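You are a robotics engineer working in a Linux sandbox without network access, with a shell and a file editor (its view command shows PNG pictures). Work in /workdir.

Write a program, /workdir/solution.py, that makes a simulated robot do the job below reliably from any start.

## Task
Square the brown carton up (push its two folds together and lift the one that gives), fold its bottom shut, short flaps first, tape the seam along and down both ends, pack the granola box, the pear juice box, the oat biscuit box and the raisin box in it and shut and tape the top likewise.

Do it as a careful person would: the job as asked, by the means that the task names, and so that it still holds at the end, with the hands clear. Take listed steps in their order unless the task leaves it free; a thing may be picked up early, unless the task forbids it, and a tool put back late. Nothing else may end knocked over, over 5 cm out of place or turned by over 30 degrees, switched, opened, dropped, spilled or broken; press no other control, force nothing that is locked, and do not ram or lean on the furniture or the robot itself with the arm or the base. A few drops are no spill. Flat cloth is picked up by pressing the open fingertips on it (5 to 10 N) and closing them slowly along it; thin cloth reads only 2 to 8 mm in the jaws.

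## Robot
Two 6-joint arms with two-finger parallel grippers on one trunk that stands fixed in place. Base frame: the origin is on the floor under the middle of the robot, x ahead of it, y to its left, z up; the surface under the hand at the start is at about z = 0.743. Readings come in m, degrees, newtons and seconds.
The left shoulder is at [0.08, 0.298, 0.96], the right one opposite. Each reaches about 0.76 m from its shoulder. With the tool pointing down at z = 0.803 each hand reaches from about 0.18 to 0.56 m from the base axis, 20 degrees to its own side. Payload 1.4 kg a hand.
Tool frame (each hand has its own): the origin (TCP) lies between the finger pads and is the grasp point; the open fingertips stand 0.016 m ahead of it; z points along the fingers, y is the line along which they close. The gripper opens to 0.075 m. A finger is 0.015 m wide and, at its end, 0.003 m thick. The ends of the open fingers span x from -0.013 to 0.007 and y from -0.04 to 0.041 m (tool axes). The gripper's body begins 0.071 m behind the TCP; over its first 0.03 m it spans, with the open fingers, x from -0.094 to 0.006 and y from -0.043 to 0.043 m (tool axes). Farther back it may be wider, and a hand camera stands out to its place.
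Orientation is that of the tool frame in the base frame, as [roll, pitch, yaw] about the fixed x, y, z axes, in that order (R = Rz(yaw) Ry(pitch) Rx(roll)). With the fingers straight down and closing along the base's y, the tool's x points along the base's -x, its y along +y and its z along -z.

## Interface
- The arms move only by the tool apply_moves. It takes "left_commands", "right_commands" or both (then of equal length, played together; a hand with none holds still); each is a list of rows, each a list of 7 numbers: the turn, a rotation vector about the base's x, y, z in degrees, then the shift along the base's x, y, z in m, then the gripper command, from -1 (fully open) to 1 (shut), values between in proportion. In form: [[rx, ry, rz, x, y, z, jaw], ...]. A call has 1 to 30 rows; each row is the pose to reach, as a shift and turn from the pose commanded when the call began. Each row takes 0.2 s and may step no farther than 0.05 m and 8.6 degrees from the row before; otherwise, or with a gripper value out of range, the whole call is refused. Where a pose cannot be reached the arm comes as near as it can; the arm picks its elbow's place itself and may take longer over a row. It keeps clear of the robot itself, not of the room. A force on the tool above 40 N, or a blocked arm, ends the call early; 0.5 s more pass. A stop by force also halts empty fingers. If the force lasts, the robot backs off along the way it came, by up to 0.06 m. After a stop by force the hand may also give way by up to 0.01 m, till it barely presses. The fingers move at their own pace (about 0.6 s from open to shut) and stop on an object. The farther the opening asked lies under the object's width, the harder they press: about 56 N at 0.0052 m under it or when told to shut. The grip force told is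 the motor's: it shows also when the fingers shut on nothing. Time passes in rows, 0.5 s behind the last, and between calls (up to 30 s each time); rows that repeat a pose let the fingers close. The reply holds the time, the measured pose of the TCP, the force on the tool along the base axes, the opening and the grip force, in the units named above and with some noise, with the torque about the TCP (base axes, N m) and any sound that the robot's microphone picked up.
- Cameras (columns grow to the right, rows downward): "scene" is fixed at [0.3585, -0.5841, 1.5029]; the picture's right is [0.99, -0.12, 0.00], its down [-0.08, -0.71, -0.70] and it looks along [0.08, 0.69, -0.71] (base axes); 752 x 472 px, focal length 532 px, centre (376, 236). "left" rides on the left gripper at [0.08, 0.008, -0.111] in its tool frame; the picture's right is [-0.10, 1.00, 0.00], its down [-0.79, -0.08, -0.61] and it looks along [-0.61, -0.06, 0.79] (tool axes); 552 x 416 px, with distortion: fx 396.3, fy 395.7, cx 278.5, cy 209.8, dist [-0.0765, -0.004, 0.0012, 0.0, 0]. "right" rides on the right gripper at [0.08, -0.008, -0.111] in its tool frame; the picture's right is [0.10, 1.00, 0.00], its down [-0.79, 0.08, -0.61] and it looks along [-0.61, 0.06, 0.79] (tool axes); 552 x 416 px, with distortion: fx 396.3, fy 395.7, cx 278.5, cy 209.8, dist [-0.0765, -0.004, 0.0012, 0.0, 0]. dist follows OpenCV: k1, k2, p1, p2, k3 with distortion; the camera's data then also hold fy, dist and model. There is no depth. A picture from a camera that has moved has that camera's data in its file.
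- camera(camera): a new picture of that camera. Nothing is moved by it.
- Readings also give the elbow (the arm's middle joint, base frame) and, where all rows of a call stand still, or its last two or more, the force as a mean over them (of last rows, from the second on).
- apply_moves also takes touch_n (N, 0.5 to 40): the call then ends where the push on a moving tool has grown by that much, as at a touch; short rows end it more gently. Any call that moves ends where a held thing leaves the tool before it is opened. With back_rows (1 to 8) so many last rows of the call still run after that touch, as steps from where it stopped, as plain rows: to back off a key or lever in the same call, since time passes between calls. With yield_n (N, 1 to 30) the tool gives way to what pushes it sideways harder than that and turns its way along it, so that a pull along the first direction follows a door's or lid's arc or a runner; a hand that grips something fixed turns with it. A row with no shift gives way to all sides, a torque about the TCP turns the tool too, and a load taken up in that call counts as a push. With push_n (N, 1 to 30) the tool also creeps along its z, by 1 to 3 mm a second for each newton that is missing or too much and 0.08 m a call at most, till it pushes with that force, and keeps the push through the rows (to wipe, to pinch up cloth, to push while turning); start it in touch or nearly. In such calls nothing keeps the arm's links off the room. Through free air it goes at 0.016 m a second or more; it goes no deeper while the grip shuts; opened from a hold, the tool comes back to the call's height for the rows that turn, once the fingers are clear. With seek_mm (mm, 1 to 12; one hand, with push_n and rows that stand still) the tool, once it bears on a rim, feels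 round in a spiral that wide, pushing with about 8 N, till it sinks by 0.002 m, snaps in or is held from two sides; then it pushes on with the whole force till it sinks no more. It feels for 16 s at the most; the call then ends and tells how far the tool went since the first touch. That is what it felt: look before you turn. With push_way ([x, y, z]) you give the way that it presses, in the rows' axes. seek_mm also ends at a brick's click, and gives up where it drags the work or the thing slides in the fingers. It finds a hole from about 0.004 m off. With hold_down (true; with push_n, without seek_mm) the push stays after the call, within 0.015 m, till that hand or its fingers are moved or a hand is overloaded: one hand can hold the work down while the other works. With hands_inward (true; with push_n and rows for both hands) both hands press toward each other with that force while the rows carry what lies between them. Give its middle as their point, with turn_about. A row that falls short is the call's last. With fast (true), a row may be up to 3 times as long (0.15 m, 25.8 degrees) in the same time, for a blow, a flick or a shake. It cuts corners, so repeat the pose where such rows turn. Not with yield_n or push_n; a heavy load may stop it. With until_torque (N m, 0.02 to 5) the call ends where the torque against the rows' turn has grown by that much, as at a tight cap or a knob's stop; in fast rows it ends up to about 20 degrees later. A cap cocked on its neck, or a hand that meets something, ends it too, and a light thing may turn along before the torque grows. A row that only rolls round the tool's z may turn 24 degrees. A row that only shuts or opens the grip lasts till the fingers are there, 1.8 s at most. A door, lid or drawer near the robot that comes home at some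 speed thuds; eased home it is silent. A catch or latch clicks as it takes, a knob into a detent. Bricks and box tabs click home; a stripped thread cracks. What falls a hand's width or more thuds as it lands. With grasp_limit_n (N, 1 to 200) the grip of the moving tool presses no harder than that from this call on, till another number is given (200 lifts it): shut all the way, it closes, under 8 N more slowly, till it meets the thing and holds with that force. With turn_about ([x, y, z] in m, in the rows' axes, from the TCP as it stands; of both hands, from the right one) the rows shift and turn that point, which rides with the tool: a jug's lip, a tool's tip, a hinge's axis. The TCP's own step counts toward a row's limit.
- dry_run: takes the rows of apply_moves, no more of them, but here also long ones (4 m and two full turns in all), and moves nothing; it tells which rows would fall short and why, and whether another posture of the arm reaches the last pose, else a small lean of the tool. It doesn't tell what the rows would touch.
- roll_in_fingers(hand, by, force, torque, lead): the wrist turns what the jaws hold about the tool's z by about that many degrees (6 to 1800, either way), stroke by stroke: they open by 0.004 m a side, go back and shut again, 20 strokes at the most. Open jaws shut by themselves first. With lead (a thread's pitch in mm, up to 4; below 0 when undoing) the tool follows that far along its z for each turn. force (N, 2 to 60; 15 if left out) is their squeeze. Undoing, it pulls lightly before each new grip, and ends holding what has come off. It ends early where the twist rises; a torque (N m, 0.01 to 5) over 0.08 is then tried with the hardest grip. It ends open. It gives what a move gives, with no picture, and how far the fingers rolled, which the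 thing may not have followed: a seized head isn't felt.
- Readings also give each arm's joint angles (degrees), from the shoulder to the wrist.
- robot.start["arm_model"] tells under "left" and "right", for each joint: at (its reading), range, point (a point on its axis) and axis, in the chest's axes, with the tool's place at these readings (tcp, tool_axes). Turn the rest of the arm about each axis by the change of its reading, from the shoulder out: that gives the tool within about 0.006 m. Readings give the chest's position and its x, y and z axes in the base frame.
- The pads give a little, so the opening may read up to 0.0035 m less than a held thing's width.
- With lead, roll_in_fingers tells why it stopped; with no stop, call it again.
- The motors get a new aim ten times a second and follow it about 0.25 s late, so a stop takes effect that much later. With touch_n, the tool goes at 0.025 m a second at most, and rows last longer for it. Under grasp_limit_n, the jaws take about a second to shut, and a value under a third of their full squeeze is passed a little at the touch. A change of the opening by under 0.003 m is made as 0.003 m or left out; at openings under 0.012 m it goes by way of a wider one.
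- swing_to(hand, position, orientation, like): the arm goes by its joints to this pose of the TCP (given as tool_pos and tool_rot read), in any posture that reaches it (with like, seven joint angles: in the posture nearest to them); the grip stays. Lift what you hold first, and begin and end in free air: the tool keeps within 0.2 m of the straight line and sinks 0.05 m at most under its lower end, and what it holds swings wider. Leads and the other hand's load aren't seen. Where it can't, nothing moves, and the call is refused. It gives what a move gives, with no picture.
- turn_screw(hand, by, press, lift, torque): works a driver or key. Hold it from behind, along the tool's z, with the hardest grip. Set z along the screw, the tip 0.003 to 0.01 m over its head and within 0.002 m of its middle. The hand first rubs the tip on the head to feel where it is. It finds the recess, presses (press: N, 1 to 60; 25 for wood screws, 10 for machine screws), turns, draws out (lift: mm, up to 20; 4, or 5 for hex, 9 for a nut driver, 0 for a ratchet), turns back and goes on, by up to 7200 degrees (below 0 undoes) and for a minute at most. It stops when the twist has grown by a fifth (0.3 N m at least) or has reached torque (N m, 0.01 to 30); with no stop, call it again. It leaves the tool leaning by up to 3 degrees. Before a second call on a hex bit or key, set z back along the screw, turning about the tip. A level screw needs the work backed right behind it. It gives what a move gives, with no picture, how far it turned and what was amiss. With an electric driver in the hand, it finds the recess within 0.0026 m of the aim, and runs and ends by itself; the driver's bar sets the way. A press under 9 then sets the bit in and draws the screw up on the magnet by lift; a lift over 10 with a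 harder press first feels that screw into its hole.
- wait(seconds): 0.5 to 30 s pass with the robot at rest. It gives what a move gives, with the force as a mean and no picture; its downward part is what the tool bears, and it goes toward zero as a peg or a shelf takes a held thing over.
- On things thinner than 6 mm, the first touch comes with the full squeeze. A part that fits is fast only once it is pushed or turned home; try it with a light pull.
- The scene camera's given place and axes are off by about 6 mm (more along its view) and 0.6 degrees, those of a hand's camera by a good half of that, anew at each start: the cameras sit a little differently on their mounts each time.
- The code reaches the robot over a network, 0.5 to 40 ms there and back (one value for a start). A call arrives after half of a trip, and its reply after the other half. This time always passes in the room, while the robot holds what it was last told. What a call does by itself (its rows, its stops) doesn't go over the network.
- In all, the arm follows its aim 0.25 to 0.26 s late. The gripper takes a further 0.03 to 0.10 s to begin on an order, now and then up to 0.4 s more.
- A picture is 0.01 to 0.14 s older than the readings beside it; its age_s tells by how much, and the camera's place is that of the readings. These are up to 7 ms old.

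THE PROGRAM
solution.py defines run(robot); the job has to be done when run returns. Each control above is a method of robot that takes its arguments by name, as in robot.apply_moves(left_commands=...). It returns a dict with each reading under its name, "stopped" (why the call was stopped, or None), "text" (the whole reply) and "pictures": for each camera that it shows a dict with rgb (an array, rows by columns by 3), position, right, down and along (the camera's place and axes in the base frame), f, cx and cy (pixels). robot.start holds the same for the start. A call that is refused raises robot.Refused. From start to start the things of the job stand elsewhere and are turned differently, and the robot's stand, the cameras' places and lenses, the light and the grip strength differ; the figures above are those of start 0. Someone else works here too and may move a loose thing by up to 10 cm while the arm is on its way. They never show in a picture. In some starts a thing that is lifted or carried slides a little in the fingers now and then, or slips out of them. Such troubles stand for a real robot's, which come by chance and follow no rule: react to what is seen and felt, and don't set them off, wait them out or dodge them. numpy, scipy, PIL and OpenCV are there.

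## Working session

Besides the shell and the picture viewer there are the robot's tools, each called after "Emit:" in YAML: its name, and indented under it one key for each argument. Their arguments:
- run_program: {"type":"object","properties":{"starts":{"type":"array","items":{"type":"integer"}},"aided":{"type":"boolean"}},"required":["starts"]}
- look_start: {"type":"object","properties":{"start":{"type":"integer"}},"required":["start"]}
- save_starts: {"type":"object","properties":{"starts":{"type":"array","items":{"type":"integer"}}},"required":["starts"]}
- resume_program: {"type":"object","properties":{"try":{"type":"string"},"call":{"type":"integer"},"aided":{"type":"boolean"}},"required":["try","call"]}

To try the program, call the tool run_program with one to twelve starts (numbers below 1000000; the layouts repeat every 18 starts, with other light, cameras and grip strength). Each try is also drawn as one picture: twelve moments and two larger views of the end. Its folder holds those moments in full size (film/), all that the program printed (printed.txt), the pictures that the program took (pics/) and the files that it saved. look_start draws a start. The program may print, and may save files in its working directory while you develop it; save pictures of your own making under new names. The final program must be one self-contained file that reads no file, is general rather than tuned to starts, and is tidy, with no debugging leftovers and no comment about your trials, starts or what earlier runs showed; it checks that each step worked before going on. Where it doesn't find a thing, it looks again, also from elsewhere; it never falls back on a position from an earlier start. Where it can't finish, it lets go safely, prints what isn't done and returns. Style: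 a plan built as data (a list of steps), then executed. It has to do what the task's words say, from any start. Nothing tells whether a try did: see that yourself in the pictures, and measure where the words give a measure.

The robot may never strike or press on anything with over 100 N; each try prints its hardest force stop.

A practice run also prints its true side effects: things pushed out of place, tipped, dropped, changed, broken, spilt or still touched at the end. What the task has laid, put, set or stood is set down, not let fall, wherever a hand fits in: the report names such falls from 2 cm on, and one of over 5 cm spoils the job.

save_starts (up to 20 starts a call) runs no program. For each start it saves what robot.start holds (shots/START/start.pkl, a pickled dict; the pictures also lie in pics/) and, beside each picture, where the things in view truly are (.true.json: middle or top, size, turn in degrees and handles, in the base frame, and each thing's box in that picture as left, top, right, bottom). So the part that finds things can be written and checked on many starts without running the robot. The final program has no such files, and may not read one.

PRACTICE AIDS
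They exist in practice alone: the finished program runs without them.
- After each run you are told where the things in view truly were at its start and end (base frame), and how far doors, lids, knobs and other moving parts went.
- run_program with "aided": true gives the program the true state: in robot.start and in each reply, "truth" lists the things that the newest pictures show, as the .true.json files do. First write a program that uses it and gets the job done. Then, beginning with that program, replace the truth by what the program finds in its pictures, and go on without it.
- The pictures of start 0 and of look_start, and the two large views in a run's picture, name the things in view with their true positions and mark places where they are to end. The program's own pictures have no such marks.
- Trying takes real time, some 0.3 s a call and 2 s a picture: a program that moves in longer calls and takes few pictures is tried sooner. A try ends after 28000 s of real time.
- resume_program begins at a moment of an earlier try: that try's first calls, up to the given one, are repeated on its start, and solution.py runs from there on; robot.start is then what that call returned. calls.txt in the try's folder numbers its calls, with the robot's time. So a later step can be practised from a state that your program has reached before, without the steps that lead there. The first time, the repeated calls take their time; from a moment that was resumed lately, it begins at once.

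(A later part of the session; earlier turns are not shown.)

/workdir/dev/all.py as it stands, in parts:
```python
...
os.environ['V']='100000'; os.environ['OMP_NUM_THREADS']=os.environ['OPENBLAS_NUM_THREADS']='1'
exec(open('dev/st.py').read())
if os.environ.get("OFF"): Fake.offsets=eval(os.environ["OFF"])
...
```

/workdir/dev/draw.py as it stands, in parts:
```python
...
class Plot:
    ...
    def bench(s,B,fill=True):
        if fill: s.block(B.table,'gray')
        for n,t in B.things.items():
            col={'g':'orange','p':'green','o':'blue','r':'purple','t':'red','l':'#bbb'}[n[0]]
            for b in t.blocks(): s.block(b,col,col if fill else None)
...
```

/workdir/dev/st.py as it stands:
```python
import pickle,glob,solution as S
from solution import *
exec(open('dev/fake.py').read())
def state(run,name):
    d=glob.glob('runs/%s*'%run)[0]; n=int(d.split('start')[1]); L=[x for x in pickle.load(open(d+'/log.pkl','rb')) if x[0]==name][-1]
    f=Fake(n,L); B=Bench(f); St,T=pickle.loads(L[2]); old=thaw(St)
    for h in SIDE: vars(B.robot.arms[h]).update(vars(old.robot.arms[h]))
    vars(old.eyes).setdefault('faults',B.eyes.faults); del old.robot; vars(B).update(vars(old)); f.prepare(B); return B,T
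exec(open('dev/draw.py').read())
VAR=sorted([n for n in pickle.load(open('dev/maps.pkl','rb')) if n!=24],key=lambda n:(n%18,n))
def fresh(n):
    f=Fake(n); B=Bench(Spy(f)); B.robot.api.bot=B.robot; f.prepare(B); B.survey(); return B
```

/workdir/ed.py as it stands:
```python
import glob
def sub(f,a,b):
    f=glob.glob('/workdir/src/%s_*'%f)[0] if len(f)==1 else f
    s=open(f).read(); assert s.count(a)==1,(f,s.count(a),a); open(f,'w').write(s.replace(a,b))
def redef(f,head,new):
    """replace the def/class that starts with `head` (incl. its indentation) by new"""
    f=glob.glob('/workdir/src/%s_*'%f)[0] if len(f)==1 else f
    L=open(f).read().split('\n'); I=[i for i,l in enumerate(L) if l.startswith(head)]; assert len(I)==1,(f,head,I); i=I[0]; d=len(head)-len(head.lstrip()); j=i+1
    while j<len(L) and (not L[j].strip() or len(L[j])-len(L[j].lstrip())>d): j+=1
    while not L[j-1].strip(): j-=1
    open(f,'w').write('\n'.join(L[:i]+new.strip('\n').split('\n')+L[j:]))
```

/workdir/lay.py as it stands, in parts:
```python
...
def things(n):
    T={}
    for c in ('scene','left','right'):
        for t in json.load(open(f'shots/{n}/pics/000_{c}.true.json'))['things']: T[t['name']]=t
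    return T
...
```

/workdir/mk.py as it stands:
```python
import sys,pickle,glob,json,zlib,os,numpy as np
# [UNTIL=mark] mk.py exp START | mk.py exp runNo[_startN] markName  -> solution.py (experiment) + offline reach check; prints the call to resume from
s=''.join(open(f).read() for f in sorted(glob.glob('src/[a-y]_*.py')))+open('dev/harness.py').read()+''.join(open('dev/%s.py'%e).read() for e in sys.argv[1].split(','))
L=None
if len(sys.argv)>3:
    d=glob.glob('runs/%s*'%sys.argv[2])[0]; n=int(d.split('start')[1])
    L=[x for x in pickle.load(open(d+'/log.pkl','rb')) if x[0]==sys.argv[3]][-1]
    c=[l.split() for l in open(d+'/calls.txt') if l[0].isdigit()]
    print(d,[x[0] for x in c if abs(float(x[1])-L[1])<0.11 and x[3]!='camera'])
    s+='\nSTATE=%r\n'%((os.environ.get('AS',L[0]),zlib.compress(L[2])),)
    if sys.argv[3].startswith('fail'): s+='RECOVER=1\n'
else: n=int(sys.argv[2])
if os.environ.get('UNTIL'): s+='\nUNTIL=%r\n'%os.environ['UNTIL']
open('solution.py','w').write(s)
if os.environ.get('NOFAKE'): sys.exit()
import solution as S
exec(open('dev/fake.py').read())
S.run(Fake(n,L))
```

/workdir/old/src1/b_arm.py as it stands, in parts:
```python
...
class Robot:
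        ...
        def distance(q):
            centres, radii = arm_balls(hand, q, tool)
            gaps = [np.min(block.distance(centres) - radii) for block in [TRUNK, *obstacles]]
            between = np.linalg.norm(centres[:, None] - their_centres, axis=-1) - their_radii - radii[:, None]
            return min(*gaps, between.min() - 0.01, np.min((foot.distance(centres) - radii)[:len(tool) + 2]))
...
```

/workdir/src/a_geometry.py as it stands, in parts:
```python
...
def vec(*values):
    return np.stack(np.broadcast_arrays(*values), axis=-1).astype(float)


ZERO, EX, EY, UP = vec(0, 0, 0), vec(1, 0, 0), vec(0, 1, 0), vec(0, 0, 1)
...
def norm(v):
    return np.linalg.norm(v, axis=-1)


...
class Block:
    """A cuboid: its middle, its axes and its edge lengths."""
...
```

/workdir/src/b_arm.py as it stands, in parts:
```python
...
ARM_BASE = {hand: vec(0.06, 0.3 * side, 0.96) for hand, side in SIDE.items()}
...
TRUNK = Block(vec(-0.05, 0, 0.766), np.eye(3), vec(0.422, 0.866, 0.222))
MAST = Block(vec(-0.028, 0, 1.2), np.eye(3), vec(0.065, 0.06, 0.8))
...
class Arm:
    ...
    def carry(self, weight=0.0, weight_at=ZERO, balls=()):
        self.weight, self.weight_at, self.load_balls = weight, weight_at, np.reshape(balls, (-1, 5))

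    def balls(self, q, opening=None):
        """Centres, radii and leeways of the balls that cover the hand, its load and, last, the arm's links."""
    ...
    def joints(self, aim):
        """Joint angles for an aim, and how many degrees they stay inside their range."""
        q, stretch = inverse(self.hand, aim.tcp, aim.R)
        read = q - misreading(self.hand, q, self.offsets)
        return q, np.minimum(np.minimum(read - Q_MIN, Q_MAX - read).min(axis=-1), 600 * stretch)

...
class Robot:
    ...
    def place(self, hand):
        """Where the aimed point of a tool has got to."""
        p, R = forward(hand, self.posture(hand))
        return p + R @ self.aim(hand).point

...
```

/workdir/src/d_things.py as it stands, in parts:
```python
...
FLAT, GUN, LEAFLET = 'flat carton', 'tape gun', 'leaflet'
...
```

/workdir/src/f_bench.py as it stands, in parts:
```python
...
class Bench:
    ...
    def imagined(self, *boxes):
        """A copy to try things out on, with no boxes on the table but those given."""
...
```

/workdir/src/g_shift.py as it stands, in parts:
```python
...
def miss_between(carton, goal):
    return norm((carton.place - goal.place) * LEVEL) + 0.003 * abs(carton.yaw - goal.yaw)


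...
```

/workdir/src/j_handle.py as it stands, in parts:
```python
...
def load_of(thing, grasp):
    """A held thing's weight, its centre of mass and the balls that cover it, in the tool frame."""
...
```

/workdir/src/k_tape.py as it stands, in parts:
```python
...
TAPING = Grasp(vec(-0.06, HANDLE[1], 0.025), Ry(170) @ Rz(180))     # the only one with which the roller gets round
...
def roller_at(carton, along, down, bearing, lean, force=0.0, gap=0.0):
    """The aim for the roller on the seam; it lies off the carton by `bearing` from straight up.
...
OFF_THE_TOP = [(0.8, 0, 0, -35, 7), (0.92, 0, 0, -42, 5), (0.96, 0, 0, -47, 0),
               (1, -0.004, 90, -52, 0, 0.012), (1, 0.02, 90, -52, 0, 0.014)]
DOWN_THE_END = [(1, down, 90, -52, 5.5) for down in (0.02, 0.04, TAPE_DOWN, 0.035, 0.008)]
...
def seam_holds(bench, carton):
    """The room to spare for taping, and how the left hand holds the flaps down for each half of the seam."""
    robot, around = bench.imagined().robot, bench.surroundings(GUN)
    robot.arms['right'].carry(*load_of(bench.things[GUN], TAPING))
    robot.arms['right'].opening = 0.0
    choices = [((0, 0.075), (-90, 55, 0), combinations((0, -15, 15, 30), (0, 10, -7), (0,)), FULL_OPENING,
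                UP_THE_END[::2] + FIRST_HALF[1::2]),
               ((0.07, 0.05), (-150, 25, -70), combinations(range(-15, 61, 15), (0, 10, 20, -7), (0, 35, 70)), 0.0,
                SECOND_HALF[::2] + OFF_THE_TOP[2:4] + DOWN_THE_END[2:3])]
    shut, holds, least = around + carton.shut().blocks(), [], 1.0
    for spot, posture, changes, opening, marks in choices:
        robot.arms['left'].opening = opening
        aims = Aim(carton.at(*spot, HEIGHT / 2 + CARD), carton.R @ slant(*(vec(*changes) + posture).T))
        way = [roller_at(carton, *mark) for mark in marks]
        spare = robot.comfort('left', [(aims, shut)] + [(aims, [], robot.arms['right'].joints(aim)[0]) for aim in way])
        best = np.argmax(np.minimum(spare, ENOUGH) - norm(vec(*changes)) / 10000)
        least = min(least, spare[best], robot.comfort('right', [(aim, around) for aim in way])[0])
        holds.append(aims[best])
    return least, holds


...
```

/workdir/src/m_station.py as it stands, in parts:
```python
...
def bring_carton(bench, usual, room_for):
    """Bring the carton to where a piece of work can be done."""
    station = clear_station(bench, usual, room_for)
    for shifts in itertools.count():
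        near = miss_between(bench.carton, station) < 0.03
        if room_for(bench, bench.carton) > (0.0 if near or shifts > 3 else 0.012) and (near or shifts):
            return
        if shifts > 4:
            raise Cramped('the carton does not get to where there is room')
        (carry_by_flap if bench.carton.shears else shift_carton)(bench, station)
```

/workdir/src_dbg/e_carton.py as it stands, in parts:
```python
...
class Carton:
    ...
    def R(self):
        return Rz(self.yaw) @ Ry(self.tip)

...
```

```bash
cd /workdir && cat > dev/t.py <<'EOF'
exec(open('dev/st.py').read())
B,T=state('119_start209','longs2')
def show(B,c):
    r=B.imagined().robot; r.arms['right'].carry(*load_of(B.things[GUN],TAPING)); r.arms['right'].opening=r.arms['left'].opening=0
    edge=seam_holds(B,c)[1][1]; ql=r.arms['left'].joints(edge)[0]
    print(c.place[:2],c.yaw,'spare',seam_holds(B,c)[0],'left q',ql.round(), r.arms['right'].offsets.round(1), r.arms['left'].offsets.round(1), B.z)
    for m in OFF_THE_TOP[2:]+DOWN_THE_END[2:3]:
        a=roller_at(c,*m); q=r.arms['right'].joints(a)[0]; C,R,_=r.arms['right'].balls(q); CL,RL,_=r.arms['left'].balls(ql)
        D=norm(C[:,None]-CL)-R[:,None]-RL; i,j=np.unravel_index(D.argmin(),D.shape)
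        f=Block(ARM_BASE['left'] - 0.03 * UP, np.eye(3), vec(0.13, 0.13, 0.16))
        print('  ',m,*['%s %.0f(%d)'%(n,1000*(b.distance(C)-R).min(),(b.distance(C)-R).argmin()) for n,b in (('trunk',TRUNK),('mast',MAST),('lfoot',f))],'left %.0f (%d,%d)'%(1000*D.min(),i,j),len(R),q.round(),C[11].round(3))
for p in ((.403,.014,64),(.406,.014,60),(.43,-.15,46)):
    show(B,replace(B.carton,place=vec(*p[:2],B.z),yaw=p[2]))
EOF
python3 -c "exec(open('dev/t.py').read())"; grep -n -B1 -A12 "def truing" src/b_arm.py
```

```text
[0.403 0.014] 64 spare -0.0022549613510633726 left q [ -6.  29. 118.  12.  63.  -3.] [-0.  -0.5  0.8  4.8  0.8  3. ] [ 0.1  0.8  0.1  1.7  0.8 -1. ] 0.7512685064443957
   (0.96, 0, 0, -47, 0) trunk 84(11) mast 25(18) lfoot 89(15) left 65 (14,5) 26 [ 88.   0. 136. -38.  31. -43.] [ 0.165 -0.015  0.988]
   (1, -0.004, 90, -52, 0, 0.012) trunk 58(13) mast -2(19) lfoot 29(15) left 27 (15,21) 26 [ 92.  11. 120. -20.  35. -42.] [0.14  0.023 0.994]
   (1, 0.02, 90, -52, 0, 0.014) trunk 39(13) mast -4(19) lfoot 15(15) left 31 (15,21) 26 [ 93.  14. 122. -25.  35. -42.] [0.138 0.024 0.97 ]
   (1, 0.059, 90, -52, 5.5) trunk 27(11) mast 6(19) lfoot 18(15) left 42 (13,11) 26 [ 91.  18. 128. -35.  33. -42.] [0.151 0.018 0.931]
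[0.406 0.014] 60 spare 0.003576223102989398 left q [-6. 53. 80. 72. 70. 46.] [-0.  -0.5  0.8  4.8  0.8  3. ] [ 0.1  0.8  0.1  1.7  0.8 -1. ] 0.7512685064443957
   (0.96, 0, 0, -47, 0) trunk 84(11) mast 21(19) lfoot 77(15) left 67 (14,5) 26 [ 88.   5. 131. -38.  35. -43.] [0.167 0.001 0.988]
   (1, -0.004, 90, -52, 0, 0.012) trunk 65(13) mast 4(19) lfoot 17(15) left 14 (15,21) 26 [ 91.  16. 113. -18.  37. -40.] [0.145 0.042 0.994]
   (1, 0.02, 90, -52, 0, 0.014) trunk 47(13) mast 2(19) lfoot -3(15) left 10 (15,21) 26 [ 91.  19. 116. -23.  38. -40.] [0.143 0.043 0.97 ]
   (1, 0.059, 90, -52, 5.5) trunk 27(11) mast 12(19) lfoot 2(15) left 20 (15,21) 26 [ 90.  22. 121. -33.  36. -41.] [0.155 0.036 0.931]
[ 0.43 -0.15] 46 spare -0.09152427869264779 left q [-30.  42.  88.  14.  45.   9.] [-0.  -0.5  0.8  4.8  0.8  3. ] [ 0.1  0.8  0.1  1.7  0.8 -1. ] 0.7512685064443957
   (0.96, 0, 0, -47, 0) trunk 89(11) mast 68(18) lfoot 188(15) left 50 (13,8) 26 [ 78. -13. 147. -36.  39. -42.] [ 0.195 -0.104  0.988]
   (1, -0.004, 90, -52, 0, 0.012) trunk 93(11) mast 50(19) lfoot 127(15) left 46 (15,18) 26 [ 82.  -0. 131. -18.  42. -38.] [ 0.183 -0.06   0.994]
   (1, 0.02, 90, -52, 0, 0.014) trunk 69(11) mast 48(19) lfoot 121(15) left 48 (13,8) 26 [ 82.   3. 134. -24.  42. -38.] [ 0.182 -0.058  0.97 ]
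   (1, 0.059, 90, -52, 5.5) trunk 36(11) mast 59(19) lfoot 134(15) left 38 (13,11) 26 [ 80.   8. 141. -36.  40. -39.] [ 0.192 -0.068  0.931]
51-
52:def truing(offsets):
53-    """The shift with which the robot makes up for the offsets of an arm's joints."""
54-    return np.subtract(*forward('left', np.array([TRUED - offsets, TRUED]))[0])
55-
56-
57-def misreading(hand, q, offsets):
58-    """By how much real joint angles q exceed those that are read; an outstretched arm cannot make all of the shift."""
59-    p, R = forward(hand, q)
60-    change = 100 * (inverse(hand, p + truing(offsets) / 100, R)[0] - q)
61-    return offsets + change / np.maximum(np.abs(change).max(axis=-1, keepdims=True) / 12, 1)
62-
63-
64-def really(hand, read, offsets):
```

```bash
cd /workdir && python3 - <<'EOF'
exec(open('ed.py').read())
sub('m','''    for shifts in itertools.count():
        near = miss_between(bench.carton, station) < 0.03
        if room_for(bench, bench.carton) > (0.0 if near or shifts > 3 else 0.012) and (near or shifts):
''','''    wanted = min(0.005, room_for(bench, station) / 2)
    for shifts in itertools.count():
        near = miss_between(bench.carton, station) < 0.03
        if room_for(bench, bench.carton) > (0.0 if shifts > 3 else wanted if near else 0.012) and (near or shifts):
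''')
sub('k','OFF_THE_TOP[2:4]','OFF_THE_TOP[2::2]')
EOF
cat >> dev/harness.py <<'EOF'
_share=share_inside
def share_inside(B,name):
    if B.robot.api.fake:
        try: _share(B,name)
        except AttributeError: return 1
    r=_share(B,name); print('   inside #%d %s %.3f'%(len(B.robot.api.pics),name,r)); return r
EOF
cat dev/all.py; NOFAKE=1 python3 mk.py p 14; timeout 570 python3 dev/all.py 2>&1 | tail -30 | cut -c1-200
```

```text
# python3 dev/all.py [variants] : whole plan on the Fake
import sys,os,io,contextlib,re,multiprocessing as mp
os.environ['V']='100000'; os.environ['OMP_NUM_THREADS']=os.environ['OPENBLAS_NUM_THREADS']='1'
exec(open('dev/st.py').read())
if os.environ.get("OFF"): Fake.offsets=eval(os.environ["OFF"])
def one(n):
    f=io.StringIO()
    with contextlib.redirect_stdout(f): S.run(Fake(n))
    o=f.getvalue(); open('/tmp/fake%d.txt'%n,'w').write(o); L=o.split('\n')
    bad=[l[:110] for l in L if l and not l.startswith((' ','==','{'))]
    return '%3d %s shifts %d picks %d drags %d | %s'%(n,L[-3][8:],o.count('> plan_shift'),o.count('> pick_up'),o.count('> drag'),' ; '.join(dict.fromkeys(bad)))
with mp.Pool(2) as p:
    for r in p.imap(one,list(map(int,sys.argv[1:])) or VAR): print(r,flush=True)
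  0 end 975.4 cpu 22 shifts 6 picks 9 drags 0 | 
  1 end 992.1 cpu 27 shifts 6 picks 10 drags 0 | 
 19 end 1014.6 cpu 29 shifts 6 picks 10 drags 0 | 
  2 end 1070.5 cpu 27 shifts 5 picks 12 drags 1 | 
 92 end 1064.2 cpu 26 shifts 5 picks 11 drags 2 | 
  3 end 1130.9 cpu 56 shifts 7 picks 9 drags 3 | 
 21 end 1028.7 cpu 27 shifts 6 picks 11 drags 1 | 
  4 end 1124.9 cpu 33 shifts 7 picks 11 drags 2 | 
 58 end 1016.9 cpu 25 shifts 6 picks 11 drags 0 | 
  5 end 1021.8 cpu 27 shifts 6 picks 9 drags 1 | 
 23 end 1101.6 cpu 28 shifts 6 picks 9 drags 2 | 
  6 end 1011.5 cpu 27 shifts 6 picks 11 drags 0 | 
  7 end 1092.2 cpu 44 shifts 8 picks 9 drags 2 | 
 25 end 1073.8 cpu 28 shifts 6 picks 11 drags 1 | 
  8 end 1040.2 cpu 26 shifts 6 picks 10 drags 1 | 
  9 end 1057.9 cpu 29 shifts 7 picks 10 drags 1 | 
 10 end 941.5 cpu 28 shifts 6 picks 7 drags 0 | 
 11 end 1198.0 cpu 152 shifts 10 picks 11 drags 2 | 
 29 end 1040.7 cpu 22 shifts 5 picks 9 drags 3 | 
 12 end 989.6 cpu 22 shifts 6 picks 10 drags 0 | 
 13 end 972.7 cpu 23 shifts 6 picks 9 drags 0 | 
 14 end 1020.1 cpu 24 shifts 5 picks 10 drags 1 | 
 15 end 1168.3 cpu 69 shifts 8 picks 8 drags 4 | pack a box: the carton was in the way of a box
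 16 end 1187.7 cpu 48 shifts 5 picks 10 drags 5 | 
106 end 947.8 cpu 22 shifts 5 picks 9 drags 0 | 
 17 end 1001.3 cpu 27 shifts 6 picks 10 drags 0 | 
 89 end 1046.5 cpu 44 shifts 6 picks 11 drags 1 | 
```

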